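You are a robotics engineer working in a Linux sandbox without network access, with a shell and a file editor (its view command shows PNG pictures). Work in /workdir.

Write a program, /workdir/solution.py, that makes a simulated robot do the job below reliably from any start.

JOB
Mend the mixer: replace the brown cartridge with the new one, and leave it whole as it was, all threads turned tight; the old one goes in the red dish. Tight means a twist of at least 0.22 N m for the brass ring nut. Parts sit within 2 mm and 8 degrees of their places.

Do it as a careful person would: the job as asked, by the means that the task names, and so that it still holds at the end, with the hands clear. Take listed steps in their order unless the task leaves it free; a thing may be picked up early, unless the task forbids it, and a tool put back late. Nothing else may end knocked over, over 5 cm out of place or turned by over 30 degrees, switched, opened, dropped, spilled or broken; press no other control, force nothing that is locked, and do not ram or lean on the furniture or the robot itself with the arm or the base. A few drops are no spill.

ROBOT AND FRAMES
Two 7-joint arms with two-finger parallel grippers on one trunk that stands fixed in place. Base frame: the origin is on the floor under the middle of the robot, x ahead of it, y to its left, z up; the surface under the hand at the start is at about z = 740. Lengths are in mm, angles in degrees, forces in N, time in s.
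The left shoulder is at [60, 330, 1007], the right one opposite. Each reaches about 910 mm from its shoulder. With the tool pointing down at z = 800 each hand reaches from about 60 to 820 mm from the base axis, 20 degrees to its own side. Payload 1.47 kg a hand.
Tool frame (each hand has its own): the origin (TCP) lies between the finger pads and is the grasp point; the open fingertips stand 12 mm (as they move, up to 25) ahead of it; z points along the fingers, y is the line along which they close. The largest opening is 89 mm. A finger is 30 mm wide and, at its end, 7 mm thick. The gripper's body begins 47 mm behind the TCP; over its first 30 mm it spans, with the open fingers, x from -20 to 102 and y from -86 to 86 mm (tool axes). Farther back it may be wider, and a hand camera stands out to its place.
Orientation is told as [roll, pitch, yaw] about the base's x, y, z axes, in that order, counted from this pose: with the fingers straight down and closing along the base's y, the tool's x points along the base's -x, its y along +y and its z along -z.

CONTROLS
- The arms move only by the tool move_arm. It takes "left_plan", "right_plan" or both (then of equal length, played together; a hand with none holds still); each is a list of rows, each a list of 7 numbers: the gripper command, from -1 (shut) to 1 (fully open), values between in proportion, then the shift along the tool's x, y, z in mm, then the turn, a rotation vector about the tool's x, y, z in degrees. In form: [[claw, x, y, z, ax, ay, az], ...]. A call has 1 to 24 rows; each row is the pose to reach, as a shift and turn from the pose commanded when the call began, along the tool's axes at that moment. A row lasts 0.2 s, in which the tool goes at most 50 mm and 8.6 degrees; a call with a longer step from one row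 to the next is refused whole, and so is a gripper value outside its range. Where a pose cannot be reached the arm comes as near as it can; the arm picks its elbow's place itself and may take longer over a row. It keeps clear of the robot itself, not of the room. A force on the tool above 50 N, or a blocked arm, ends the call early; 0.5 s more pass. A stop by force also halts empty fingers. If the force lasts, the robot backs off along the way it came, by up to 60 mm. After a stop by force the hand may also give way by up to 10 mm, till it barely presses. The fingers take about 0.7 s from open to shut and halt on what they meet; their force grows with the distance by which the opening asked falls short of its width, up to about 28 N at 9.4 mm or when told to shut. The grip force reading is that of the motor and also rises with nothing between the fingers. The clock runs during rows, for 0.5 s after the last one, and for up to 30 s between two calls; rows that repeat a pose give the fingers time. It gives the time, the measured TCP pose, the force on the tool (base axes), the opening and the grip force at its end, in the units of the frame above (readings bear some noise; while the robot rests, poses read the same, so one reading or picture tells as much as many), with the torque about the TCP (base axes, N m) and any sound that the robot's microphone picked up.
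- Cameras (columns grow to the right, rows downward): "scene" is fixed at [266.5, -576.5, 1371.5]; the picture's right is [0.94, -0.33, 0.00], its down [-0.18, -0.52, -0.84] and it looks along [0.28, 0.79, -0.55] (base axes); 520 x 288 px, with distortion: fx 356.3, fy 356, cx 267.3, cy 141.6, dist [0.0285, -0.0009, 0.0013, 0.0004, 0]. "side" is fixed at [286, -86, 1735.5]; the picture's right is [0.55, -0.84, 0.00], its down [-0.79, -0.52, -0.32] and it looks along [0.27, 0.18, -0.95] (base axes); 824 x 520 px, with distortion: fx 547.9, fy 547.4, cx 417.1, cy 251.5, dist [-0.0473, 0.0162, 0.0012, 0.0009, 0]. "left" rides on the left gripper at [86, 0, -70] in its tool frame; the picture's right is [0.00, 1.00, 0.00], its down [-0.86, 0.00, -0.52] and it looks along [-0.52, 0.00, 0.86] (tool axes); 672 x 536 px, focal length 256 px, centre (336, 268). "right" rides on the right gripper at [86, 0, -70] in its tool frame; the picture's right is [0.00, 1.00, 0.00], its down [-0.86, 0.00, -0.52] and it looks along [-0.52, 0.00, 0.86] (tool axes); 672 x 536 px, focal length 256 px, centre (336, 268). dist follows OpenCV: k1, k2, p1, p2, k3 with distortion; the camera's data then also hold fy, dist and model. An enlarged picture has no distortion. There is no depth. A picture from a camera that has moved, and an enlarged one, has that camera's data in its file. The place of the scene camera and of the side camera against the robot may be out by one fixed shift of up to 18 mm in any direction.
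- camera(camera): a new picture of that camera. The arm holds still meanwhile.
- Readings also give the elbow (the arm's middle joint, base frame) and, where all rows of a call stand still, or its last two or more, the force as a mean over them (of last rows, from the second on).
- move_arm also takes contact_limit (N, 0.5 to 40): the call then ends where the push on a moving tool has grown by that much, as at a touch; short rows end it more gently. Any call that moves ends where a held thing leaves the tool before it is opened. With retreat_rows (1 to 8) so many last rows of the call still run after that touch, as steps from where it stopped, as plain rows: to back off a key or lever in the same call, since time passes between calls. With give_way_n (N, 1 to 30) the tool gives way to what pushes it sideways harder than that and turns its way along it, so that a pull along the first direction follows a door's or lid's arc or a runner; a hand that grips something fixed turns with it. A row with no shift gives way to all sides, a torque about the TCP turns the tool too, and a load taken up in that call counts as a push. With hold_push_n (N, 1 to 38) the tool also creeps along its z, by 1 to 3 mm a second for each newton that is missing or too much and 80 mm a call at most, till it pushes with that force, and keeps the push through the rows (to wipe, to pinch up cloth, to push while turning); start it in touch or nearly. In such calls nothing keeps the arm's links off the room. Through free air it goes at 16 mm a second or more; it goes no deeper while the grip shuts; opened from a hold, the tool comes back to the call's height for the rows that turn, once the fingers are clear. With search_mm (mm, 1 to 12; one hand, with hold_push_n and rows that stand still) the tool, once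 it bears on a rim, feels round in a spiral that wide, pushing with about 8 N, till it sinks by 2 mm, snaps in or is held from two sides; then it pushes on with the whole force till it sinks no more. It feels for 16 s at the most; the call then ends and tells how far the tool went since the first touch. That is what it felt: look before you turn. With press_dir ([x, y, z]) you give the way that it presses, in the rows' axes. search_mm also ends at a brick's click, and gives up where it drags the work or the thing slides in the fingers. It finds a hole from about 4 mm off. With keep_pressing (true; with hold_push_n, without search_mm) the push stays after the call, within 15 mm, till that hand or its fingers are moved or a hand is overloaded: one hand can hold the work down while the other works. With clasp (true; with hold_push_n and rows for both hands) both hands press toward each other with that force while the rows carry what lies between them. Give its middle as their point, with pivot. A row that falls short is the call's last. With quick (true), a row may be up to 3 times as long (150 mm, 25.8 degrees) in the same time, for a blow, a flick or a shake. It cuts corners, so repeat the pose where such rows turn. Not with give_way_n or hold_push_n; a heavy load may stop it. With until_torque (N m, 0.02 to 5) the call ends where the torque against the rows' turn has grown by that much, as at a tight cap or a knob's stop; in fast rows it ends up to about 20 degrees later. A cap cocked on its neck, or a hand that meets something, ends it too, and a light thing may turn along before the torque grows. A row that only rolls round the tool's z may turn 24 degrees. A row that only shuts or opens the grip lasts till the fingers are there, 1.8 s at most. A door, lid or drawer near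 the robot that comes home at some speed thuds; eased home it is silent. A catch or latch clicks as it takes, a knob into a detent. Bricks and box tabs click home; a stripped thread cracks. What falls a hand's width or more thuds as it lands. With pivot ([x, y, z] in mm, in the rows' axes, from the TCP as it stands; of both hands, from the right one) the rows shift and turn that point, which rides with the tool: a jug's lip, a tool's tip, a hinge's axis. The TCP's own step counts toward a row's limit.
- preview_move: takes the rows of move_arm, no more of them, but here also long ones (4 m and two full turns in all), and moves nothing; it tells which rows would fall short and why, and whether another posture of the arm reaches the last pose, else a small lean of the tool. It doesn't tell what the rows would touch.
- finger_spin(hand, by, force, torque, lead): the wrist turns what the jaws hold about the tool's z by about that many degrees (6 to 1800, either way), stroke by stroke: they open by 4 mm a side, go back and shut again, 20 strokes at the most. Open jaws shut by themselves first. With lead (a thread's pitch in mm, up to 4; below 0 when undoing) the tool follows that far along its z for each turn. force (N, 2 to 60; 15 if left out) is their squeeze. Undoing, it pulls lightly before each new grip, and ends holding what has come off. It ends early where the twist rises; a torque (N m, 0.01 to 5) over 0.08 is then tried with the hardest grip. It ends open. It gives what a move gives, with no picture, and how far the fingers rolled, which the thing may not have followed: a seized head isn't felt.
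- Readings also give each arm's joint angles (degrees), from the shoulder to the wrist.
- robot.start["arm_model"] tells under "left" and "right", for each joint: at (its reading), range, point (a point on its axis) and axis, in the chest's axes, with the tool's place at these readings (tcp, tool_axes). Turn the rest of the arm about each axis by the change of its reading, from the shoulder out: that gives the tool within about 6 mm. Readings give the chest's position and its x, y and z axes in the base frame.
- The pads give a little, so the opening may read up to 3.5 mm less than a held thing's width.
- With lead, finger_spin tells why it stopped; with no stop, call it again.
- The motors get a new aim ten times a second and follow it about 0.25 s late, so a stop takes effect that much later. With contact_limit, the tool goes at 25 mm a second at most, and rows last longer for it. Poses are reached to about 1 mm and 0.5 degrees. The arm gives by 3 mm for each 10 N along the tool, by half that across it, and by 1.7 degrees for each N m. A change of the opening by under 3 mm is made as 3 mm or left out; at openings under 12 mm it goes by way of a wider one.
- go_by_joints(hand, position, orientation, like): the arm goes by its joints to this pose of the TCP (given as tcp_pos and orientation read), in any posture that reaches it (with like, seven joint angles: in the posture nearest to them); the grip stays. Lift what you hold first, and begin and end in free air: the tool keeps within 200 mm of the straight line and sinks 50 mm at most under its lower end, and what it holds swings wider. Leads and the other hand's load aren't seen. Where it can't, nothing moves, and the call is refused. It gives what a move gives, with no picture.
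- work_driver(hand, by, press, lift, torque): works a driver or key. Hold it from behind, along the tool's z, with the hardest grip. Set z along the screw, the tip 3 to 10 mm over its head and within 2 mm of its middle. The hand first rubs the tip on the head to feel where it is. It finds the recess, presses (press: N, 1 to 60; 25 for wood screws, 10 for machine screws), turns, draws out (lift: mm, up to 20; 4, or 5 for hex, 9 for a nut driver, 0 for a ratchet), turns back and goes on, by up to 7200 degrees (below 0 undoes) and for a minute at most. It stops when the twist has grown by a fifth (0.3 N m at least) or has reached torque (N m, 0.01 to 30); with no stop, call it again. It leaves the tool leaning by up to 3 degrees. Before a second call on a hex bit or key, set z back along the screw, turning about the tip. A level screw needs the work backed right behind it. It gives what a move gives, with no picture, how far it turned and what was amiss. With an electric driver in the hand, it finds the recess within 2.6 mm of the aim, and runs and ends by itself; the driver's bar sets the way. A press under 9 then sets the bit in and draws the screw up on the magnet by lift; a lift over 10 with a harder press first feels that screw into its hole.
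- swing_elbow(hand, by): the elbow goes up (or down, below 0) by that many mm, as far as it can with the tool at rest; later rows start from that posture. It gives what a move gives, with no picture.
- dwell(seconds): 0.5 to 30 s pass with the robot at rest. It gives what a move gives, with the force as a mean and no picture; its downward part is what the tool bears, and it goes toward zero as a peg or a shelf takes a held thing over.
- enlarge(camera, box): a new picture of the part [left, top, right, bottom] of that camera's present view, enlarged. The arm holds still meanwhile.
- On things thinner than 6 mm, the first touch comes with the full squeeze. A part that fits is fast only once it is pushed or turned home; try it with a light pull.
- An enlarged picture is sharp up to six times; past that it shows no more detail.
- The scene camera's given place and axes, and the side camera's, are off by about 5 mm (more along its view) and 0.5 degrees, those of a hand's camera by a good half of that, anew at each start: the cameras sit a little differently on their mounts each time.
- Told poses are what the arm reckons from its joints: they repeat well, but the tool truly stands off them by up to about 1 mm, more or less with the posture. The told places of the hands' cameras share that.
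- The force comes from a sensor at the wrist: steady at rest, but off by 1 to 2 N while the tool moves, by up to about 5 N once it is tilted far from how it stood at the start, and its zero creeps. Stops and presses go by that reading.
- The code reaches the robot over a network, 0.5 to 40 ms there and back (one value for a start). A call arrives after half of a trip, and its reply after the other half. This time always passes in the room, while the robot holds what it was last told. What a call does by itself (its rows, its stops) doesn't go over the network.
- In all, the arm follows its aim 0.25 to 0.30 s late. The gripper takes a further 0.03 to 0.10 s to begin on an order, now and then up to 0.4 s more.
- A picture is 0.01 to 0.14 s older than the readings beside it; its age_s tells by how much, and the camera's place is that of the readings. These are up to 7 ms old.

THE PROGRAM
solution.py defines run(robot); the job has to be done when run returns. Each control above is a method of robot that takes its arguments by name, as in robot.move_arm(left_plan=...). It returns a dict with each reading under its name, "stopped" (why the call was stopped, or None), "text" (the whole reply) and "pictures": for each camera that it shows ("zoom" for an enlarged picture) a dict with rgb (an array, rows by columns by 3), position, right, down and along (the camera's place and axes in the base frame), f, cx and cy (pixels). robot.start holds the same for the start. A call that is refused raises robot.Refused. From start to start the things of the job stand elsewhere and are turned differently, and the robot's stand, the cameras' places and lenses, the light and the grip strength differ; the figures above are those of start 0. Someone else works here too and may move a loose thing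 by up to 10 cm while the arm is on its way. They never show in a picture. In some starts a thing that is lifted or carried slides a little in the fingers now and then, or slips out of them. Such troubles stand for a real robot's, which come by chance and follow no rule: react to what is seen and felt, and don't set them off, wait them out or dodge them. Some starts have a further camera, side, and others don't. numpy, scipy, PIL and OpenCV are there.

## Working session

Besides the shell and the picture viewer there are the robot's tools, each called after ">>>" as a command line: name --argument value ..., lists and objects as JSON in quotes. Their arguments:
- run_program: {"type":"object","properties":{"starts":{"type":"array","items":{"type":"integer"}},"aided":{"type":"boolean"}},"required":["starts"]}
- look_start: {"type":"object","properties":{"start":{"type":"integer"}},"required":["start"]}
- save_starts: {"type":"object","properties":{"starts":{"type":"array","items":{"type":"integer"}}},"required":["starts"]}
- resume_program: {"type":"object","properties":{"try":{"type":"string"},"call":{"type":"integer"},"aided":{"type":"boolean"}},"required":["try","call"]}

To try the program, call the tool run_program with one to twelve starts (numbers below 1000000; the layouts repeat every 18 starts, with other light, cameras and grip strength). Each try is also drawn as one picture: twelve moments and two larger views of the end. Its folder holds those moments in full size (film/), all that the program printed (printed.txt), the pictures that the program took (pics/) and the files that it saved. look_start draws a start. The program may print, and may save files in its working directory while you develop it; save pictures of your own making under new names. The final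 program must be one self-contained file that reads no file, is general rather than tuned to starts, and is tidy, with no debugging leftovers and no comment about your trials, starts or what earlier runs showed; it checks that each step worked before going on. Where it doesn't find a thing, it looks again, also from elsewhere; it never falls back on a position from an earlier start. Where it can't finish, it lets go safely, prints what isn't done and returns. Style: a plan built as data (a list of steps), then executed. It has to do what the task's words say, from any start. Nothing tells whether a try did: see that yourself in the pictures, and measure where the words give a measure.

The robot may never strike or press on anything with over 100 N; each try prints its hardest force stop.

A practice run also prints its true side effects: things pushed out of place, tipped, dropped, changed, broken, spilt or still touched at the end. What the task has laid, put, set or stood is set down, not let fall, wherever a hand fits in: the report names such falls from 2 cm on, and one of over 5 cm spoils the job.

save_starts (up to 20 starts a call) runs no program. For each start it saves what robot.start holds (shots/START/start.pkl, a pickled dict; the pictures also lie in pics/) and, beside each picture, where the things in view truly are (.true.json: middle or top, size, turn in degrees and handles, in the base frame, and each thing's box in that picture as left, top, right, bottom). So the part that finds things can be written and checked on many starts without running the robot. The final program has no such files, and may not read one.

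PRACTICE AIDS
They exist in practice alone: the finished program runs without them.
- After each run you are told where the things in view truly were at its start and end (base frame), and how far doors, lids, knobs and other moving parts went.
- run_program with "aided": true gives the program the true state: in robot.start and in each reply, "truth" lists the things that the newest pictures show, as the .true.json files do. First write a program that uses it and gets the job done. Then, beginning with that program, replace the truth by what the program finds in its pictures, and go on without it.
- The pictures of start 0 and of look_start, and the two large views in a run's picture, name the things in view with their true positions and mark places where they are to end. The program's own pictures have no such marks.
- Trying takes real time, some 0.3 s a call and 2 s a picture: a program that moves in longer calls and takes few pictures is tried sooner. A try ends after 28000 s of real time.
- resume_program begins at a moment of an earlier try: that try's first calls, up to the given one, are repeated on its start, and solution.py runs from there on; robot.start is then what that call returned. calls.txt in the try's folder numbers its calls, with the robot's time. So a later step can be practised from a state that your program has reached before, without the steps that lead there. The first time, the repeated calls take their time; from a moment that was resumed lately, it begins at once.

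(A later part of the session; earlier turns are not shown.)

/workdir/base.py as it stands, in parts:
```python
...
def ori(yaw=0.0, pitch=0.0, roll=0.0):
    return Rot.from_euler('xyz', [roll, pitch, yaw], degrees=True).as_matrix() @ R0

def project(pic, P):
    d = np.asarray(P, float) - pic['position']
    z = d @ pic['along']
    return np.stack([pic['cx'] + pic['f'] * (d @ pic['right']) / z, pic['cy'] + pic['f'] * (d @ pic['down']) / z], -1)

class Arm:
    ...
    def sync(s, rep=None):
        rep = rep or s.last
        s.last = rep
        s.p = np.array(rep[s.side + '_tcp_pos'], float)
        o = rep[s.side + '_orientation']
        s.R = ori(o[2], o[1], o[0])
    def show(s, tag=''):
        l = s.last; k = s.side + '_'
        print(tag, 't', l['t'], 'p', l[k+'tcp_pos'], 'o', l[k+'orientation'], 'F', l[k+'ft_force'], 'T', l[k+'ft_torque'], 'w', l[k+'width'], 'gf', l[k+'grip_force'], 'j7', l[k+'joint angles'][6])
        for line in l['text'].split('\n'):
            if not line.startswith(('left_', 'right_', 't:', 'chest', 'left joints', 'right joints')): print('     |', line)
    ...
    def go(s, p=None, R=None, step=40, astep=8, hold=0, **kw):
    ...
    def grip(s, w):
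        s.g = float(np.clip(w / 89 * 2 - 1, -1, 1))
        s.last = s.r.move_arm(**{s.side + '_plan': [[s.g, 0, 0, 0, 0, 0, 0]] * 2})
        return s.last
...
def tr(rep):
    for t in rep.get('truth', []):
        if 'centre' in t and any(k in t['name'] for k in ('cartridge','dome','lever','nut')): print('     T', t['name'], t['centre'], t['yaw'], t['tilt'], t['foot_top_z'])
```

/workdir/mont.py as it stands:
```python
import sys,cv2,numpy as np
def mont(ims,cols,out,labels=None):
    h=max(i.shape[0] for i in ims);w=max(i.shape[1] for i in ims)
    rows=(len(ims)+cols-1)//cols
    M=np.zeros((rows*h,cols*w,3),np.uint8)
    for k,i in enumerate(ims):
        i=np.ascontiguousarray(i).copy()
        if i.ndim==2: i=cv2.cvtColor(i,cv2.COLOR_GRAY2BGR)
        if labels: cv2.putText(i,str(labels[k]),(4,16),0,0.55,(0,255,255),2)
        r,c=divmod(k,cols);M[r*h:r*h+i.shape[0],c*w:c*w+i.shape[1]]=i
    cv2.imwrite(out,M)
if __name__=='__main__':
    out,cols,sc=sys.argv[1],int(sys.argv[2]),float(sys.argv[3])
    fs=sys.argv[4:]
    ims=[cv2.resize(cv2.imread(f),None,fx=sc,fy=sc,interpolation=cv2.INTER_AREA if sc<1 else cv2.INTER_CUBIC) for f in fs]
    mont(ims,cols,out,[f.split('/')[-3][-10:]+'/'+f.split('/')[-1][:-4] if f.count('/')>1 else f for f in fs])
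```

>>> resume_program --try "006_start0" --call 145 --aided true

```text
start 0: the program ran to its end; ended at 203 s after 63 calls; force stops 0; side effects: mixer nut is still touched; picture: runs/007_start0/film.png
truly, at the start (base frame, mm): new cartridge middle [554.0, -15.0, 787.0], turned -21.0 degrees; chrome dome cover middle [577.0, 90.0, 867.0], turned -90.0 degrees; chrome mixer lever middle [546.0, 90.0, 891.0], turned -90.0 degrees; red dish top [525.0, -122.0, 753.0], turned -90.0 degrees; mixer tap body middle [553.0, 90.0, 803.0], turned -90.0 degrees; blue work board middle [555.0, 90.0, 744.0], turned -90.0 degrees; red dish middle [525.0, -122.0, 760.0], turned -90.0 degrees
truly, at the end (base frame, mm): new cartridge middle [576.0, 89.0, 857.0], turned -89.0 degrees; brass ring nut middle [577.0, 90.0, 865.0], turned 0.0 degrees; chrome dome cover middle [497.0, 199.0, 759.0], turned -90.0 degrees; chrome mixer lever middle [576.0, 278.0, 762.0], turned -90.0 degrees; brown cartridge middle [524.0, -123.0, 791.0], turned -90.0 degrees; red dish top [525.0, -122.0, 753.0], turned -90.0 degrees; mixer tap body middle [553.0, 90.0, 803.0], turned -90.0 degrees; blue work board middle [555.0, 90.0, 744.0], turned -90.0 degrees; red dish middle [525.0, -122.0, 760.0], turned -90.0 degrees; mixer tap leaflet middle [837.0, 205.0, 873.0], turned -93.0 degrees; yellow duster middle [570.0, -657.0, 979.0], its own corners [[563.0, -557.0, 892.0], [556.0, -751.0, 898.0], [587.0, -746.0, 898.0], [572.0, -557.0, 905.0]], 8% lying open
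f 27.8 j7 -153.5
d0 t 181.0 p [576.8, 89.8, 885.3] o [0.2, 0.2, -0.2] F [-1.4, -0.1, -0.3] T [0.08, 0.01, 0.0] w 24.1 gf 27.6 j7 -153.0
     T new cartridge [576.0, 90.0, 857.0] -87.0 0 [819.0, 895.0]
     T brass ring nut [628.0, 194.0, 760.0] 76.0 0 [749.0, 772.0]
     T chrome dome cover [497.0, 199.0, 759.0] -90.0 0 [749.0, 769.0]
     T chrome mixer lever [576.0, 278.0, 762.0] -90.0 0 [749.0, 775.0]
     T brown cartridge [524.0, -123.0, 791.0] -90.0 0 [753.0, 829.0]
grip t 187.4 p [626.2, 195.2, 785.6] o [0.3, 0.2, 15.1] F [-0.3, -0.2, 0.3] T [0.05, -0.06, 0.01] w 38.1 gf 27.8 j7 -150.5
     T new cartridge [576.0, 90.0, 857.0] -87.0 0 [819.0, 895.0]
     T brass ring nut [577.0, 88.0, 925.0] 0.0 0 [914.0, 937.0]
     T chrome dome cover [497.0, 199.0, 759.0] -90.0 0 [749.0, 769.0]
     T chrome mixer lever [576.0, 278.0, 762.0] -90.0 0 [749.0, 775.0]
     T brown cartridge [524.0, -123.0, 791.0] -90.0 0 [753.0, 829.0]
z925 t 196.6 p [577.3, 89.5, 926.8] o [0.0, 0.1, -60.2] F [-0.3, -0.1, -0.8] T [0.03, -0.06, 0.0] w 38.1 gf 28.2 j7 135.5
z915 t 197.3 p [576.9, 89.8, 915.8] o [-0.1, 0.2, -60.2] F [-0.4, -0.3, -0.8] T [0.04, -0.06, 0.01] w 38.1 gf 27.5 j7 134.5
z910 t 198.1 p [576.6, 89.4, 910.7] o [-0.1, 0.2, -60.2] F [-0.4, -0.3, -0.5] T [0.05, -0.06, 0.01] w 38.1 gf 28.1 j7 134.3
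z900 t 198.8 p [576.3, 90.0, 901.2] o [0.0, 0.2, -60.2] F [-0.3, -0.2, -0.6] T [0.1, -0.08, 0.01] w 38.1 gf 27.7 j7 134.1
z893 t 199.6 p [576.3, 90.1, 893.9] o [-0.1, 0.3, -60.2] F [-0.4, -0.2, -0.1] T [0.07, -0.04, 0.0] w 38.1 gf 27.4 j7 133.8
z891 t 200.4 p [576.6, 90.1, 891.9] o [-0.1, 0.2, -60.2] F [-0.5, -0.3, -0.5] T [0.08, -0.06, 0.0] w 38.1 gf 27.5 j7 133.7
z890 t 201.1 p [576.5, 91.3, 890.1] o [-0.1, 0.3, -60.1] F [-0.7, 2.3, -1.2] T [0.05, -0.08, -0.01] w 38.5 gf 27.7 j7 133.7
z889 t 201.9 p [576.5, 91.3, 890.1] o [0.0, 0.3, -60.1] F [-0.2, 2.4, -0.2] T [0.07, -0.06, 0.0] w 38.5 gf 28.4 j7 133.7
z888 t 202.7 p [576.5, 91.3, 890.1] o [0.0, 0.3, -60.1] F [-0.8, 2.6, 1.4] T [0.09, 0.0, 0.01] w 38.5 gf 27.5 j7 133.7
z887 t 203.4 p [576.5, 91.3, 890.1] o [0.0, 0.3, -60.1] F [-1.9, 3.0, 3.3] T [0.1, -0.03, 0.01] w 38.5 gf 27.5 j7 133.7
     T new cartridge [576.0, 89.0, 857.0] -89.0 0 [819.0, 895.0]
     T brass ring nut [577.0, 90.0, 865.0] 0.0 0 [853.0, 876.0]
     T chrome dome cover [497.0, 199.0, 759.0] -90.0 0 [749.0, 769.0]
     T chrome mixer lever [576.0, 278.0, 762.0] -90.0 0 [749.0, 775.0]
     T brown cartridge [524.0, -123.0, 791.0] -90.0 0 [753.0, 829.0]
```

```bash
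cd /workdir; D=$(ls -d runs/* | tail -1); cat $D/printed.txt | cut -c1-150 | grep -v 'T [c][h]' | head -32; tail -1 $D/calls.txt
```

```text
put t 150.3 p [525.1, -122.1, 819.3] o [-0.3, 0.1, 0.0] F [-0.1, -0.3, 0.5] T [0.03, -0.03, 0.01] w 24.1 gf 27.7 j7 -130.9
     | stopped in row 7 (left hand): the force on the tool changed by as much as was asked; the commanded pose now lies on the row's line, as far alon
grip t 157.6 p [553.3, -15.3, 815.6] o [0.4, -0.2, 69.0] F [-0.2, -0.2, 0.4] T [0.03, -0.02, 0.01] w 24.1 gf 28.0 j7 -76.1
     T new cartridge [576.0, 89.0, 918.0] -90.0 1 [879.0, 956.0]
     T brass ring nut [628.0, 194.0, 760.0] 76.0 0 [749.0, 772.0]
     T brown cartridge [524.0, -123.0, 791.0] -90.0 0 [753.0, 829.0]
z925 t 162.1 p [577.1, 89.2, 926.5] o [0.3, 0.0, 0.2] F [-0.2, -0.1, -0.5] T [0.02, -0.02, 0.0] w 24.1 gf 27.2 j7 -153.0
z920 t 162.9 p [576.6, 89.3, 920.6] o [0.4, 0.2, 0.2] F [-0.3, -0.4, -0.6] T [0.07, -0.03, 0.0] w 24.1 gf 27.5 j7 -152.9
z915 t 163.7 p [576.6, 89.5, 915.8] o [0.4, 0.2, 0.2] F [-0.3, -0.6, -0.6] T [0.08, -0.03, 0.0] w 24.1 gf 27.8 j7 -152.9
z910 t 164.4 p [576.6, 89.6, 911.6] o [0.4, 0.2, 0.2] F [-1.0, -0.1, 0.6] T [0.1, 0.0, 0.0] w 24.1 gf 28.3 j7 -152.9
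z900 t 165.2 p [577.0, 89.2, 911.4] o [0.4, -0.1, 0.2] F [-6.4, 2.7, 14.6] T [0.15, 0.11, 0.01] w 24.1 gf 27.0 j7 -152.8
z890 t 166.0 p [576.7, 89.7, 891.0] o [0.4, 0.1, 0.3] F [-0.3, -0.1, -0.2] T [0.03, -0.03, 0.0] w 24.1 gf 28.0 j7 -152.7
z886 t 166.7 p [576.7, 89.4, 886.9] o [0.4, 0.1, 0.2] F [-0.1, -0.2, -0.5] T [0.04, -0.02, 0.0] w 24.1 gf 28.1 j7 -152.6
z885 t 167.5 p [576.7, 89.5, 885.6] o [0.4, 0.1, 0.2] F [-0.2, -0.5, -0.5] T [0.07, -0.03, 0.0] w 24.1 gf 28.1 j7 -152.6
z884 t 168.2 p [576.7, 89.5, 885.5] o [0.4, 0.1, 0.2] F [-0.2, -0.7, -0.1] T [0.1, -0.04, 0.0] w 24.1 gf 28.2 j7 -152.6
z883 t 169.0 p [576.8, 89.5, 885.4] o [0.4, 0.1, 0.2] F [-0.8, -0.3, 1.9] T [0.1, -0.05, 0.01] w 24.1 gf 28.1 j7 -152.6
z882 t 169.8 p [576.8, 89.4, 885.4] o [0.4, 0.0, 0.2] F [-1.5, 0.1, 3.9] T [0.11, -0.04, 0.01] w 24.1 gf 28.3 j7 -152.5
z881 t 170.5 p [576.8, 89.4, 885.3] o [0.5, 0.0, 0.2] F [-2.5, 0.4, 5.2] T [0.16, -0.06, 0.01] w 24.1 gf 28.0 j7 -152.5
     T new cartridge [577.0, 89.0, 857.0] -89.0 1 [819.0, 895.0]
     T brass ring nut [628.0, 194.0, 760.0] 76.0 0 [749.0, 772.0]
     T brown cartridge [524.0, -123.0, 791.0] -90.0 0 [753.0, 829.0]
a3 t 172.1 p [576.7, 89.7, 885.6] o [0.5, 0.2, 2.7] F [-0.1, 0.2, -0.5] T [0.12, -0.01, -0.01] w 24.1 gf 27.9 j7 -150.2
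a6 t 172.8 p [576.4, 90.4, 885.7] o [0.3, -0.1, 5.7] F [0.0, 2.0, -0.5] T [0.23, -0.06, -0.22] w 24.1 gf 28.2 j7 -147.4
a9 t 173.6 p [576.5, 90.2, 885.8] o [0.4, -0.2, 8.4] F [0.7, 2.2, -0.3] T [0.07, -0.07, -0.28] w 24.1 gf 27.5 j7 -144.7
a0 t 174.6 p [576.1, 89.9, 885.4] o [0.0, 0.0, 0.1] F [-0.3, -0.4, -0.7] T [0.06, -0.03, 0.0] w 24.1 gf 28.2 j7 -152.8
a-3 t 175.3 p [576.4, 89.4, 885.9] o [0.2, 0.1, -2.8] F [-1.2, -0.7, -1.4] T [0.15, 0.04, 0.11] w 24.1 gf 27.4 j7 -155.5
a-6 t 176.1 p [576.7, 89.1, 885.9] o [0.2, 0.0, -5.6] F [-0.3, -1.0, -0.5] T [0.06, -0.05, 0.33] w 24.1 gf 27.6 j7 -158.0
a-9 t 176.9 p [576.0, 89.2, 885.9] o [0.1, -0.2, -9.0] F [0.1, -1.1, 0.2] T [0.01, -0.1, 0.28] w 24.1 gf 27.9 j7 -161.3
a0 t 177.8 p [576.5, 89.5, 885.5] o [0.2, 0.2, -0.2] F [0.1, -0.4, -0.7] T [0.06, 0.0, 0.0] w 24.1 gf 27.7 j7 -153.0
d1 t 178.6 p [576.5, 90.2, 885.6] o [0.2, 0.2, -0.3] F [-0.5, -1.0, -0.5] T [0.07, -0.01, 0.0] w 24.1 gf 27.8 j7 -153.1
d2 t 179.4 p [576.6, 90.3, 885.6] o [0.1, 0.2, -0.3] F [-1.1, -2.2, -0.1] T [0.01, -0.01, 0.0] w 24.1 gf 27.7 j7 -153.3
d3 t 180.1 p [576.3, 90.5, 885.7] o [-0.2, 0.0, -0.4] F [0.7, -4.4, -0.7] T [-0.1, -0.06, -0.02] w 24.1 gf 27.8 j7 -153.5
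208 203.4 s camera
```

```bash
cd /workdir; cat base.py > solution.py; cat >> solution.py <<'E'

def run(robot):
    L = Arm(robot, 'left'); R = Arm(robot, 'right')
    X, Y = 576.6, 90.2
    L.g = -1
    L.p[2] = 887
    z = 889
    L.go([X, Y, z], ori(300))
    def turn(a0, a1, z):
        for a in np.linspace(a0, a1, 3)[1:]:
            z -= abs(a1 - a0) / 2 / 360 * 1.5
            L.go([X, Y, z], ori(a), astep=12, until_torque=0.12); L.show('turn %d' % a)
            if L.last['stopped']: return z, True
        return z, False
    for k in range(6):
        z, hit = turn(300, 30, z)
        tr(robot.camera(camera='left'))
        if hit: break
        L.grip(50)
        L.go([X, Y, z], ori(165), astep=23); L.go([X, Y, z], ori(300), astep=23)
        L.grip(0); L.show('grip')
    a = L.last['left_orientation'][2]
    for k in range(20):
        a -= 2
        L.go([X, Y, L.p[2]], ori(a), hold=3); L.show('t %.0f' % a)
        if L.last['left_ft_torque'][2] > 0.38: break
    L.grip(55)
    tr(robot.camera(camera='left'))
    L.go([X, Y, 950])
    a = a % 360
    L.go([X, Y, 950], ori(a/2), astep=20); L.go([X, Y, 950], ori(0), astep=20)
    L.grip(65)
    L.go([X-80, Y+109, 950]); L.go([X-80, Y+109, 779]); L.grip(0); L.show('grip')
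    L.go([X-80, Y+109, 950]); L.go([X, Y, 950])
    for z in (920, 905, 895, 891, 889, 887, 885, 883, 881, 879, 877):
        L.go([X, Y, z]); L.show('z%d' % z)
    tr(robot.camera(camera='left'))
    L.go([X, Y, 887]); L.grip(65); L.go([X, Y, 950])
    L.go([X+30, Y+188.5, 950]); L.go([X+30, Y+188.5, 777]); L.grip(0); L.show('grip')
    L.go([X+30, Y+188.5, 950]); L.go([X, Y, 950])
    for z in (928, 924, 921, 918, 915, 912, 909, 907, 905, 903, 901, 899, 897, 895):
        L.go([X, Y, z]); L.show('z%d' % z)
    tr(robot.camera(camera='left'))
    L.go([X, Y, 906]); L.grip(65); L.go([X, Y, 980])
    tr(robot.camera(camera='left'))
E
```

```text
(no output)
```

>>> resume_program --try "007_start0" --call 208 --aided true

```text
start 0: the program ran to its end; ended at 315 s after 89 calls; force stops 0; side effects: none; picture: runs/008_start0/film.png
truly, at the start (base frame, mm): new cartridge middle [554.0, -15.0, 787.0], turned -21.0 degrees; chrome dome cover middle [577.0, 90.0, 867.0], turned -90.0 degrees; chrome mixer lever middle [546.0, 90.0, 891.0], turned -90.0 degrees; red dish top [525.0, -122.0, 753.0], turned -90.0 degrees; mixer tap body middle [553.0, 90.0, 803.0], turned -90.0 degrees; blue work board middle [555.0, 90.0, 744.0], turned -90.0 degrees; red dish middle [525.0, -122.0, 760.0], turned -90.0 degrees
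truly, at the end (base frame, mm): new cartridge middle [576.0, 89.0, 857.0], turned -90.0 degrees; brass ring nut middle [577.0, 89.0, 860.0], turned -16.0 degrees; chrome dome cover middle [577.0, 90.0, 868.0], turned -90.0 degrees; chrome mixer lever middle [546.0, 89.0, 892.0], turned -90.0 degrees; brown cartridge middle [523.0, -123.0, 791.0], turned -90.0 degrees; red dish top [525.0, -123.0, 753.0], turned -90.0 degrees; mixer tap body middle [553.0, 89.0, 803.0], turned -90.0 degrees; blue work board middle [555.0, 89.0, 744.0], turned -90.0 degrees; red dish middle [525.0, -123.0, 760.0], turned -90.0 degrees; mixer tap leaflet middle [837.0, 205.0, 873.0], turned -93.0 degrees; yellow duster middle [570.0, -657.0, 979.0], its own corners [[563.0, -557.0, 892.0], [556.0, -751.0, 898.0], [587.0, -746.0, 898.0], [572.0, -557.0, 905.0]], 8% lying open
grip t 297.1 p [605.9, 278.4, 776.6] o [0.0, 0.0, 0.2] F [-0.3, -0.4, -0.1] T [0.09, -0.05, 0.0] w 44.8 gf 27.6 j7 -172.6
z928 t 301.0 p [577.1, 89.6, 928.5] o [0.0, -0.1, 0.2] F [-0.4, -0.2, -0.9] T [0.04, -0.07, 0.0] w 44.8 gf 27.6 j7 -151.4
z924 t 301.8 p [576.7, 89.8, 924.1] o [0.0, 0.0, 0.2] F [-0.2, -0.4, -1.1] T [0.06, -0.04, -0.01] w 44.8 gf 27.9 j7 -151.3
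z921 t 302.5 p [576.4, 90.1, 920.5] o [0.0, 0.0, 0.2] F [-0.5, -0.3, -1.2] T [0.05, -0.08, 0.0] w 44.8 gf 28.5 j7 -151.3
z918 t 303.3 p [576.6, 89.8, 918.0] o [0.0, 0.0, 0.2] F [-0.3, -0.6, -0.8] T [0.07, -0.05, 0.0] w 44.8 gf 27.9 j7 -151.3
z915 t 304.1 p [576.5, 89.7, 914.8] o [0.0, 0.0, 0.2] F [-0.9, -0.4, -1.0] T [0.07, -0.07, 0.01] w 44.8 gf 27.2 j7 -151.2
z912 t 304.8 p [576.8, 89.8, 912.0] o [0.0, 0.0, 0.2] F [-0.4, -0.6, -1.0] T [0.08, -0.05, 0.01] w 44.8 gf 28.0 j7 -151.2
z909 t 305.6 p [576.7, 89.7, 908.7] o [0.0, 0.0, 0.2] F [-0.3, -0.5, -1.1] T [0.05, -0.05, 0.0] w 44.8 gf 28.1 j7 -151.1
z907 t 306.3 p [576.6, 89.8, 907.1] o [0.0, 0.0, 0.2] F [-0.5, -0.6, -0.9] T [0.08, -0.06, 0.01] w 44.8 gf 27.4 j7 -151.1
z905 t 307.1 p [576.7, 89.7, 907.0] o [0.0, 0.0, 0.2] F [-1.8, 0.2, 2.8] T [0.09, -0.01, 0.01] w 44.8 gf 27.8 j7 -151.1
z903 t 307.9 p [576.8, 89.6, 906.9] o [0.0, -0.1, 0.2] F [-3.5, 1.1, 5.9] T [0.09, 0.02, 0.01] w 44.8 gf 27.7 j7 -151.0
z901 t 308.6 p [576.8, 89.5, 906.8] o [0.0, -0.1, 0.3] F [-5.3, 2.0, 9.3] T [0.12, 0.06, 0.02] w 44.8 gf 27.5 j7 -151.0
z899 t 309.4 p [576.8, 89.4, 906.7] o [-0.1, -0.1, 0.2] F [-6.1, 1.2, 10.7] T [0.11, 0.08, 0.03] w 44.8 gf 27.9 j7 -151.1
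z897 t 310.1 p [576.9, 89.3, 906.7] o [-0.1, -0.2, 0.2] F [-7.7, 1.9, 13.7] T [0.14, 0.12, 0.03] w 44.8 gf 28.1 j7 -151.1
z895 t 310.9 p [577.0, 89.3, 906.5] o [-0.1, -0.2, 0.2] F [-9.3, 2.8, 16.7] T [0.15, 0.14, 0.03] w 44.8 gf 27.6 j7 -151.0
     T new cartridge [576.0, 89.0, 857.0] -90.0 0 [819.0, 895.0]
     T brass ring nut [577.0, 89.0, 860.0] -16.0 0 [849.0, 872.0]
     T chrome dome cover [577.0, 90.0, 868.0] -90.0 0 [858.0, 878.0]
     T chrome mixer lever [546.0, 89.0, 892.0] -90.0 0 [879.0, 905.0]
     T brown cartridge [523.0, -123.0, 791.0] -90.0 0 [753.0, 829.0]
     T new cartridge [576.0, 89.0, 857.0] -90.0 0 [819.0, 895.0]
     T brass ring nut [577.0, 89.0, 860.0] -16.0 0 [849.0, 872.0]
     T chrome dome cover [577.0, 90.0, 868.0] -90.0 0 [858.0, 878.0]
     T chrome mixer lever [546.0, 89.0, 892.0] -90.0 0 [879.0, 905.0]
     T brown cartridge [523.0, -123.0, 791.0] -90.0 0 [753.0, 829.0]
```

```bash
cd /workdir; D=$(ls -d runs/* | tail -1); cat $D/printed.txt | cut -c1-130 | grep -v 'T brown\|T chrome\|T new' | head -52; tail -1 $D/calls.txt
```

```text
turn 165 t 207.6 p [578.7, 89.3, 889.5] o [-0.1, 0.3, 165.1] F [4.2, 0.3, -2.6] T [-0.03, -0.2, 0.03] w 38.5 gf 28.3 j7 6.9
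turn 30 t 210.5 p [575.8, 89.0, 888.9] o [-0.1, 0.1, 29.9] F [-3.5, 1.6, 0.9] T [0.09, -0.09, 0.04] w 38.5 gf 27.7 j7 -122.1
     T brass ring nut [577.0, 89.0, 864.0] 90.0 0 [852.0, 875.0]
grip t 216.8 p [577.5, 89.5, 888.5] o [0.1, -0.2, -59.6] F [2.7, -0.3, 0.0] T [0.09, -0.02, 0.0] w 38.1 gf 27.9 j7 135.2
turn 165 t 219.8 p [577.2, 90.0, 888.1] o [0.0, -0.1, 165.0] F [0.4, 2.2, 0.1] T [0.09, -0.05, 0.04] w 38.1 gf 28.6 j7 6.9
turn 30 t 222.9 p [577.2, 89.5, 887.3] o [0.1, -0.2, 30.1] F [0.7, 2.5, -0.1] T [0.11, -0.01, 0.03] w 38.1 gf 29.0 j7 -120.8
     T brass ring nut [577.0, 89.0, 863.0] 180.0 0 [851.0, 874.0]
grip t 228.7 p [577.4, 89.5, 887.8] o [0.2, -0.2, -60.0] F [2.9, -0.2, 0.0] T [0.06, 0.0, 0.02] w 38.5 gf 28.2 j7 134.8
turn 165 t 231.7 p [577.1, 89.6, 887.2] o [0.1, -0.1, 164.9] F [0.2, 2.3, 0.1] T [0.05, -0.07, 0.04] w 38.5 gf 28.3 j7 6.5
turn 30 t 234.7 p [577.4, 89.7, 886.6] o [0.2, -0.2, 30.0] F [3.8, 1.5, -0.2] T [0.1, 0.04, 0.04] w 38.5 gf 27.4 j7 -121.1
     T brass ring nut [577.0, 89.0, 862.0] -91.0 0 [850.0, 873.0]
grip t 241.4 p [577.3, 89.6, 886.7] o [-0.1, 0.0, -59.7] F [2.3, 0.4, -0.2] T [0.14, -0.04, -0.01] w 38.5 gf 27.8 j7 135.8
turn 165 t 244.3 p [577.3, 89.7, 885.9] o [-0.1, 0.2, 164.8] F [2.5, 1.0, 0.4] T [0.16, -0.06, 0.04] w 38.5 gf 27.3 j7 7.4
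turn 30 t 247.3 p [577.1, 89.7, 885.4] o [-0.1, 0.1, 29.8] F [0.7, 2.5, 0.0] T [0.11, -0.01, 0.09] w 38.5 gf 28.2 j7 -120.9
     T brass ring nut [577.0, 89.0, 860.0] -1.0 0 [849.0, 872.0]
grip t 253.4 p [577.2, 89.6, 885.1] o [0.1, 0.1, -59.7] F [1.1, 1.5, -0.2] T [0.15, -0.11, -0.02] w 38.5 gf 28.0 j7 135.6
turn 165 t 254.2 p [577.2, 89.5, 885.1] o [0.1, 0.1, -61.9] F [0.6, 1.3, -0.2] T [-0.02, 0.04, -0.12] w 38.5 gf 27.5 j7 133.7
     | stopped in row 2 (left hand): the torque grew by the amount asked; the commanded pose is now the measured one
     T brass ring nut [577.0, 89.0, 860.0] -3.0 0 [849.0, 872.0]
t -64 t 255.6 p [577.2, 89.5, 885.1] o [0.1, 0.1, -63.7] F [2.9, -0.3, -0.1] T [0.05, 0.01, 0.12] w 38.5 gf 27.7 j7 132.0
t -66 t 257.0 p [577.1, 89.5, 885.1] o [0.2, 0.1, -65.5] F [2.6, -0.7, -0.1] T [0.15, -0.04, 0.09] w 38.5 gf 27.9 j7 130.3
t -68 t 258.3 p [577.1, 89.5, 885.1] o [0.2, 0.0, -67.2] F [2.7, -0.7, -0.3] T [0.11, 0.0, 0.17] w 38.5 gf 27.4 j7 128.7
t -70 t 259.7 p [577.0, 89.5, 885.0] o [0.2, -0.1, -69.4] F [3.1, -0.6, 0.0] T [0.17, -0.06, 0.22] w 38.5 gf 28.1 j7 126.6
t -72 t 261.1 p [577.0, 89.7, 885.1] o [0.2, 0.0, -71.2] F [4.4, -1.2, -0.1] T [0.04, -0.19, 0.34] w 38.1 gf 27.8 j7 124.9
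t -74 t 262.4 p [576.9, 89.8, 885.0] o [0.2, 0.0, -73.2] F [4.1, -1.7, -0.1] T [0.09, 0.17, 0.35] w 38.5 gf 28.0 j7 123.1
t -76 t 263.8 p [576.9, 90.0, 885.0] o [0.2, 0.0, -75.1] F [0.5, -0.2, 0.6] T [0.01, 0.31, 0.37] w 38.5 gf 27.5 j7 121.2
t -78 t 265.1 p [576.9, 90.0, 885.0] o [0.2, 0.0, -77.1] F [0.8, -0.8, -0.1] T [0.08, 0.06, 0.6] w 38.5 gf 27.9 j7 119.4
     T brass ring nut [577.0, 89.0, 860.0] -16.0 0 [849.0, 872.0]
grip t 277.6 p [496.1, 198.9, 778.8] o [0.0, 0.0, 0.2] F [-0.3, -0.7, -0.1] T [0.09, -0.03, 0.0] w 47.2 gf 28.0 j7 -160.0
z920 t 281.6 p [576.4, 90.0, 919.2] o [0.0, 0.0, 0.2] F [-0.6, -0.7, -0.7] T [0.1, -0.1, 0.0] w 47.2 gf 28.0 j7 -152.3
z905 t 282.3 p [577.2, 89.9, 905.8] o [0.0, -0.1, 0.2] F [-0.3, -0.4, 0.0] T [0.07, -0.05, 0.0] w 47.2 gf 27.7 j7 -152.1
z895 t 283.1 p [576.6, 90.1, 894.5] o [0.0, 0.0, 0.2] F [-0.4, -0.4, -0.1] T [0.06, -0.07, 0.0] w 47.2 gf 28.1 j7 -152.0
z891 t 283.9 p [576.5, 90.0, 891.3] o [0.0, 0.0, 0.2] F [-0.2, -0.8, -0.3] T [0.12, -0.04, 0.0] w 47.2 gf 28.0 j7 -151.9
z889 t 284.6 p [576.4, 90.0, 888.5] o [0.0, 0.0, 0.2] F [-0.8, -1.0, -0.2] T [0.08, -0.05, 0.0] w 47.2 gf 27.4 j7 -151.9
z887 t 285.4 p [576.5, 89.8, 888.0] o [0.0, 0.0, 0.2] F [-0.9, -0.8, 2.5] T [0.11, 0.01, 0.01] w 47.2 gf 27.4 j7 -151.9
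z885 t 286.1 p [576.6, 89.8, 888.0] o [0.0, -0.1, 0.2] F [-2.3, -0.1, 5.2] T [0.12, 0.03, 0.01] w 47.2 gf 28.2 j7 -151.8
z883 t 286.9 p [576.7, 89.7, 887.9] o [0.0, -0.1, 0.2] F [-3.8, 0.9, 8.2] T [0.11, 0.06, 0.01] w 47.2 gf 27.9 j7 -151.8
z881 t 287.7 p [576.8, 89.7, 887.8] o [-0.1, -0.1, 0.1] F [-5.7, 0.5, 11.3] T [0.15, 0.09, 0.01] w 47.2 gf 28.0 j7 -151.9
z879 t 288.4 p [576.9, 89.6, 887.8] o [-0.1, -0.1, 0.1] F [-7.1, 1.3, 14.4] T [0.16, 0.14, 0.01] w 47.2 gf 27.5 j7 -151.9
z877 t 289.2 p [576.9, 89.6, 887.7] o [-0.1, -0.3, 0.1] F [-6.5, 1.1, 16.8] T [0.16, 0.13, 0.01] w 47.2 gf 27.9 j7 -151.9
     T brass ring nut [577.0, 89.0, 860.0] -16.0 0 [849.0, 872.0]
grip t 297.1 p [605.9, 278.4, 776.6] o [0.0, 0.0, 0.2] F [-0.3, -0.4, -0.1] T [0.09, -0.05, 0.0] w 44.8 gf 27.6 j7 -172.6
z928 t 301.0 p [577.1, 89.6, 928.5] o [0.0, -0.1, 0.2] F [-0.4, -0.2, -0.9] T [0.04, -0.07, 0.0] w 44.8 gf 27.6 j7 -151.4
z924 t 301.8 p [576.7, 89.8, 924.1] o [0.0, 0.0, 0.2] F [-0.2, -0.4, -1.1] T [0.06, -0.04, -0.01] w 44.8 gf 27.9 j7 -151.3
z921 t 302.5 p [576.4, 90.1, 920.5] o [0.0, 0.0, 0.2] F [-0.5, -0.3, -1.2] T [0.05, -0.08, 0.0] w 44.8 gf 28.5 j7 -151.3
z918 t 303.3 p [576.6, 89.8, 918.0] o [0.0, 0.0, 0.2] F [-0.3, -0.6, -0.8] T [0.07, -0.05, 0.0] w 44.8 gf 27.9 j7 -151.3
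z915 t 304.1 p [576.5, 89.7, 914.8] o [0.0, 0.0, 0.2] F [-0.9, -0.4, -1.0] T [0.07, -0.07, 0.01] w 44.8 gf 27.2 j7 -151.2
z912 t 304.8 p [576.8, 89.8, 912.0] o [0.0, 0.0, 0.2] F [-0.4, -0.6, -1.0] T [0.08, -0.05, 0.01] w 44.8 gf 28.0 j7 -151.2
z909 t 305.6 p [576.7, 89.7, 908.7] o [0.0, 0.0, 0.2] F [-0.3, -0.5, -1.1] T [0.05, -0.05, 0.0] w 44.8 gf 28.1 j7 -151.1
z907 t 306.3 p [576.6, 89.8, 907.1] o [0.0, 0.0, 0.2] F [-0.5, -0.6, -0.9] T [0.08, -0.06, 0.01] w 44.8 gf 27.4 j7 -151.1
z905 t 307.1 p [576.7, 89.7, 907.0] o [0.0, 0.0, 0.2] F [-1.8, 0.2, 2.8] T [0.09, -0.01, 0.01] w 44.8 gf 27.8 j7 -151.1
z903 t 307.9 p [576.8, 89.6, 906.9] o [0.0, -0.1, 0.2] F [-3.5, 1.1, 5.9] T [0.09, 0.02, 0.01] w 44.8 gf 27.7 j7 -151.0
297 314.6 s camera
```

```bash
cd /workdir; grep -c heard runs/008_start0/printed.txt runs/007_start0/printed.txt; awk 'NR>=250' runs/008_start0/calls.txt | tr '\n' ';' | sed 's/ s move_arm//g'
```

```text
runs/008_start0/printed.txt:0
runs/007_start0/printed.txt:0
250 267.3;251 269.4;252 271.6;253 272.8;254 274.3;255 275.9;256 277.6;257 279.3;258 280.6;259 281.6;260 282.3;261 283.1;262 283.9;263 284.6;264 285.4;265 286.1;266 286.9;267 287.7;268 288.4;269 289.2;270 289.2 s camera;271 290.0;272 291.1;273 292.1;274 293.7;275 295.4;276 297.1;277 298.7;278 300.2;279 301.0;280 301.8;281 302.5;282 303.3;283 304.1;284 304.8;285 305.6;286 306.3;287 307.1;288 307.9;289 308.6;290 309.4;291 310.1;292 310.9;293 310.9 s camera;294 311.7;295 312.9;296 314.6;297 314.6 s camera;
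```

```bash
cd /workdir; cat base.py > solution.py; cat >> solution.py <<'E'

def run(robot):
    L = Arm(robot, 'left'); R = Arm(robot, 'right')
    X, Y = 576.6, 89.8
    L.g = -1
    L.go([X, Y, 889], ori(0))
    for f in (3, 8, 14, 20, 26, 32):
        L.last = robot.move_arm(left_plan=[[-1, 0, 0, 0, 0, 0, 0]] * 10, hold_push_n=f); L.sync(); L.show('push %d' % f)
    tr(robot.camera(camera='left'))
    L.last = robot.dwell(seconds=0.5); L.show(); L.sync()
    L.grip(65); L.show(); L.sync()
    tr(robot.camera(camera='left'))
    L.go([X, Y, 950], ori(0))
    L.go([X+30, Y+188.5, 950]); L.go([X+30, Y+188.5, 777]); L.grip(0); L.show('grip')
    L.go([X+30, Y+188.5, 950]); L.go([X, Y, 950])
    L.go([X, Y, 909], step=10)
    for f in (3, 8, 14, 20, 26, 32):
        L.last = robot.move_arm(left_plan=[[-1, 0, 0, 0, 0, 0, 0]] * 10, hold_push_n=f); L.sync(); L.show('push %d' % f)
    tr(robot.camera(camera='left'))
    L.grip(65); L.sync(); L.go([X, Y, 980])
    tr(robot.camera(camera='left'))
E
```

```text
(no output)
```

>>> resume_program --try "008_start0" --call 261 --aided true

```text
start 0: the program ran to its end; ended at 332 s after 28 calls; force stops 1, the hardest at 50 N; side effects: none; picture: runs/009_start0/film.png
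truly, at the start (base frame, mm): new cartridge middle [554.0, -15.0, 787.0], turned -21.0 degrees; chrome dome cover middle [577.0, 90.0, 867.0], turned -90.0 degrees; chrome mixer lever middle [546.0, 90.0, 891.0], turned -90.0 degrees; red dish top [525.0, -122.0, 753.0], turned -90.0 degrees; mixer tap body middle [553.0, 90.0, 803.0], turned -90.0 degrees; blue work board middle [555.0, 90.0, 744.0], turned -90.0 degrees; red dish middle [525.0, -122.0, 760.0], turned -90.0 degrees
truly, at the end (base frame, mm): chrome dome cover middle [578.0, 89.0, 867.0], turned -90.0 degrees; chrome mixer lever middle [546.0, 89.0, 891.0], turned -91.0 degrees; brown cartridge middle [524.0, -123.0, 791.0], turned -90.0 degrees; red dish top [525.0, -123.0, 753.0], turned -90.0 degrees; mixer tap body middle [554.0, 89.0, 803.0], turned -90.0 degrees; blue work board middle [555.0, 89.0, 744.0], turned -90.0 degrees; red dish middle [525.0, -123.0, 760.0], turned -90.0 degrees; mixer tap leaflet middle [837.0, 205.0, 873.0], turned -93.0 degrees; yellow duster middle [570.0, -657.0, 979.0], its own corners [[563.0, -557.0, 892.0], [556.0, -751.0, 898.0], [587.0, -746.0, 898.0], [572.0, -557.0, 905.0]], 8% lying open
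 302.3 p [579.0, 89.7, 878.4] o [-0.3, -0.4, 0.1] F [-0.4, -0.5, 0.1] T [0.09, -0.06, 0.0] w 64.8 gf 0.1 j7 -151.9
     T new cartridge [576.0, 89.0, 857.0] -90.0 0 [819.0, 895.0]
     T brass ring nut [577.0, 89.0, 860.0] -16.0 0 [849.0, 872.0]
     T chrome dome cover [577.0, 89.0, 867.0] -90.0 0 [857.0, 877.0]
     T chrome mixer lever [576.0, 278.0, 762.0] -90.0 0 [749.0, 775.0]
     T brown cartridge [524.0, -123.0, 791.0] -90.0 0 [753.0, 829.0]
grip t 307.9 p [606.3, 277.2, 772.3] o [0.0, 0.0, -0.6] F [-3.6, 0.3, 5.1] T [0.1, -0.11, 0.04] w 44.8 gf 27.5 j7 -171.1
     | stops so far: 1, the hardest at 50 N
     | stopped in row 1 (left hand): the force on the tool passed its limit at 50 N (the readings are from after the stop); the commanded pose is now the measured one
push 3 t 315.4 p [575.5, 89.5, 903.1] o [-0.1, -0.2, -0.4] F [2.6, -1.1, 1.3] T [0.03, -0.02, 0.02] w 44.8 gf 28.3 j7 -150.4
     | stops so far: 1, the hardest at 50 N
push 8 t 317.9 p [575.5, 89.3, 902.9] o [-0.1, -0.3, -0.5] F [-0.3, 0.4, 7.7] T [0.05, 0.04, 0.0] w 44.8 gf 27.8 j7 -150.4
     | stops so far: 1, the hardest at 50 N
push 14 t 320.5 p [576.0, 88.9, 902.7] o [-0.1, -0.4, -0.4] F [-2.5, 1.6, 12.6] T [0.07, 0.07, 0.02] w 44.8 gf 27.5 j7 -150.3
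     | stops so far: 1, the hardest at 50 N
push 20 t 323.0 p [576.1, 89.5, 901.7] o [-0.1, -0.5, -0.4] F [-5.9, 3.4, 18.8] T [0.09, 0.11, 0.03] w 44.8 gf 27.0 j7 -150.2
     | heard: snap
     | stops so far: 1, the hardest at 50 N
push 26 t 325.6 p [577.1, 89.3, 897.8] o [-0.1, -0.9, -0.3] F [-7.3, 5.1, 24.4] T [0.19, 0.08, 0.06] w 44.8 gf 27.4 j7 -149.9
     | stops so far: 1, the hardest at 50 N
push 32 t 328.2 p [577.2, 89.2, 897.6] o [0.0, -0.9, -0.3] F [-10.3, 6.5, 30.6] T [0.25, 0.16, 0.06] w 44.8 gf 27.6 j7 -149.9
     | stops so far: 1, the hardest at 50 N
     T new cartridge [576.0, 89.0, 857.0] -90.0 0 [819.0, 895.0]
     T brass ring nut [578.0, 89.0, 860.0] -16.0 0 [849.0, 872.0]
     T chrome dome cover [578.0, 89.0, 867.0] -90.0 0 [857.0, 877.0]
     T chrome mixer lever [546.0, 89.0, 891.0] -91.0 0 [878.0, 904.0]
     T brown cartridge [524.0, -123.0, 791.0] -90.0 0 [753.0, 829.0]
     T new cartridge [576.0, 89.0, 857.0] -90.0 0 [819.0, 895.0]
     T brass ring nut [578.0, 89.0, 860.0] -16.0 0 [849.0, 872.0]
     T chrome dome cover [578.0, 89.0, 867.0] -90.0 0 [857.0, 877.0]
     T chrome mixer lever [546.0, 89.0, 891.0] -91.0 0 [878.0, 904.0]
     T brown cartridge [524.0, -123.0, 791.0] -90.0 0 [753.0, 829.0]
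```

```bash
cd /workdir; D=$(ls -d runs/* | tail -1); cat $D/printed.txt | cut -c1-130 | grep -v 'T brown\|T bra\|T new' | head -22; tail -1 $D/calls.txt
```

```text
push 3 t 286.4 p [576.6, 89.7, 888.3] o [0.0, 0.0, 0.2] F [-1.1, -0.5, 2.6] T [0.12, -0.01, 0.0] w 47.2 gf 28.0 j7 -151.8
push 8 t 289.0 p [576.7, 89.5, 888.1] o [0.0, -0.1, 0.2] F [-3.6, 0.7, 7.3] T [0.14, 0.02, 0.0] w 47.2 gf 27.6 j7 -151.8
push 14 t 291.6 p [577.0, 89.3, 887.9] o [0.0, -0.1, 0.2] F [-6.5, 2.3, 13.4] T [0.17, 0.11, 0.01] w 47.2 gf 28.0 j7 -151.7
push 20 t 294.1 p [576.3, 89.4, 886.7] o [0.0, -0.4, 0.2] F [-9.5, 3.8, 19.7] T [0.19, 0.09, 0.01] w 47.2 gf 28.0 j7 -151.6
     | heard: snap
push 26 t 296.7 p [578.8, 89.6, 878.1] o [-0.1, -0.6, 0.1] F [-9.0, 5.2, 25.8] T [0.2, 0.22, -0.04] w 47.2 gf 27.6 j7 -151.7
push 32 t 299.2 p [579.0, 89.5, 878.1] o [-0.2, -0.5, 0.1] F [-11.9, 6.7, 31.8] T [0.15, 0.34, -0.02] w 47.2 gf 27.9 j7 -151.7
     T chrome dome cover [577.0, 89.0, 867.0] -90.0 0 [857.0, 877.0]
     T chrome mixer lever [576.0, 278.0, 762.0] -90.0 0 [749.0, 775.0]
 t 300.3 p [579.0, 89.5, 878.1] o [-0.2, -0.5, 0.1] F [-11.6, 6.5, 31.9] T [0.22, 0.34, -0.15] w 47.2 gf 28.3 j7 -151.7
 t 302.3 p [579.0, 89.7, 878.4] o [-0.3, -0.4, 0.1] F [-0.4, -0.5, 0.1] T [0.09, -0.06, 0.0] w 64.8 gf 0.1 j7 -151.9
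     T chrome dome cover [577.0, 89.0, 867.0] -90.0 0 [857.0, 877.0]
     T chrome mixer lever [576.0, 278.0, 762.0] -90.0 0 [749.0, 775.0]
grip t 307.9 p [606.3, 277.2, 772.3] o [0.0, 0.0, -0.6] F [-3.6, 0.3, 5.1] T [0.1, -0.11, 0.04] w 44.8 gf 27.5 j7 -171.1
     | stops so far: 1, the hardest at 50 N
     | stopped in row 1 (left hand): the force on the tool passed its limit at 50 N (the readings are from after the stop); the co
push 3 t 315.4 p [575.5, 89.5, 903.1] o [-0.1, -0.2, -0.4] F [2.6, -1.1, 1.3] T [0.03, -0.02, 0.02] w 44.8 gf 28.3 j7 -150.4
     | stops so far: 1, the hardest at 50 N
push 8 t 317.9 p [575.5, 89.3, 902.9] o [-0.1, -0.3, -0.5] F [-0.3, 0.4, 7.7] T [0.05, 0.04, 0.0] w 44.8 gf 27.8 j7 -150.4
     | stops so far: 1, the hardest at 50 N
push 14 t 320.5 p [576.0, 88.9, 902.7] o [-0.1, -0.4, -0.4] F [-2.5, 1.6, 12.6] T [0.07, 0.07, 0.02] w 44.8 gf 27.5 j7 -150.3
     | stops so far: 1, the hardest at 50 N
289 331.6 s camera
```

```bash
cd /workdir; cat > common.py <<'E'
import pickle,json,glob,numpy as np,cv2
from base import *
def load_pic(png):
    d=json.load(open(png[:-4]+'.json'))
    d={k:(np.array(v,float) if isinstance(v,list) else v) for k,v in d.items()}
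    d['rgb']=cv2.imread(png)[:,:,::-1].copy()
    return d
def start(i): return pickle.load(open(f'shots/{i}/start.pkl','rb'))
def truth(i):
    T={}
    for f in glob.glob(f'shots/{i}/pics/*.true.json'):
        for t in json.load(open(f))['things']:
            if 'centre' in t or t['name'] not in T: T[t['name']]=t
    return T
E
python3 - <<'E'
from common import *
from mont import mont
ims=[]
for i in range(18):
    s=start(i);T=truth(i)
    o=[]
    for h in('left','right'):
        p=s['pictures'][h];oo=s[h+'_orientation'];R=ori(oo[2],oo[1],oo[0])
        o+=[np.round(R.T@(p['position']-s[h+'_tcp_pos']),1),np.round(R.T@p['along'],3),p['f'],p['cx'],p['cy'],p['rgb'].shape[:2],'dist' in p]
    if i<8: print(i,*o)
    c=np.array(T['chrome dome cover']['centre'])
    p=s['pictures']['side']
    X,Y=np.meshgrid(np.arange(420,-300,-2.5),np.arange(450,-450,-2.5),indexing='ij')
    P=np.stack([X+c[0],Y+c[1],X*0+740],-1)
    uv=project(p,P).astype(np.float32)
    im=cv2.remap(p['rgb'],uv[...,0],uv[...,1],1)[:,:,::-1].copy()
    for d in (150,200,250): cv2.line(im,(0,int((420-d)/2.5)),(400,int((420-d)/2.5)),(0,0,255),1)
    ims.append(im)
mont(ims,5,'v/a.png',list(range(18)))
E
python3 mont.py v/b.png 2 1 runs/006_start0/film/0[38]*.png runs/007_start0/film/0[9]*.png runs/003_start0/film/0[9]*.png
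```

```text
0 [ 85.8  -1.6 -70.3] [-0.518 -0.     0.855] 256.5 336.0 268.0 (536, 672) False [ 85.9  -0.1 -70. ] [-0.519  0.001  0.855] 256.5 336.0 268.0 (536, 672) False
1 [ 87.1  -1.5 -70.9] [-0.516 -0.001  0.856] 256.5 336.0 268.0 (536, 672) False [ 85.7  -0.  -70.3] [-0.517 -0.001  0.856] 256.5 336.0 268.0 (536, 672) False
2 [ 83.6   0.2 -67.8] [-0.516 -0.     0.856] 256.5 336.0 268.0 (536, 672) False [ 86.3   0.2 -70. ] [-0.517 -0.     0.856] 256.5 336.0 268.0 (536, 672) False
3 [ 87.2   0.6 -70.8] [-0.517  0.     0.856] 256.5 336.0 268.0 (536, 672) False [ 86.4   0.1 -70.2] [-0.517 -0.001  0.856] 256.5 336.0 268.0 (536, 672) False
4 [ 87.4   0.5 -70.4] [-0.517 -0.     0.856] 256.5 336.0 268.0 (536, 672) False [ 86.3  -0.2 -70.2] [-0.516  0.001  0.856] 256.5 336.0 268.0 (536, 672) False
5 [ 84.9   1.  -70.4] [-0.518 -0.     0.855] 256.5 336.0 268.0 (536, 672) False [ 86.6   0.2 -70. ] [-0.518 -0.     0.855] 256.5 336.0 268.0 (536, 672) False
6 [ 86.2   1.2 -70.6] [-0.518  0.001  0.856] 256.5 336.0 268.0 (536, 672) False [ 86.    0.2 -69.6] [-0.517  0.001  0.856] 256.5 336.0 268.0 (536, 672) False
7 [ 86.7   1.1 -70.5] [-0.516  0.     0.857] 256.5 336.0 268.0 (536, 672) False [ 86.5   0.1 -70.1] [-0.516 -0.     0.857] 256.5 336.0 268.0 (536, 672) False
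```

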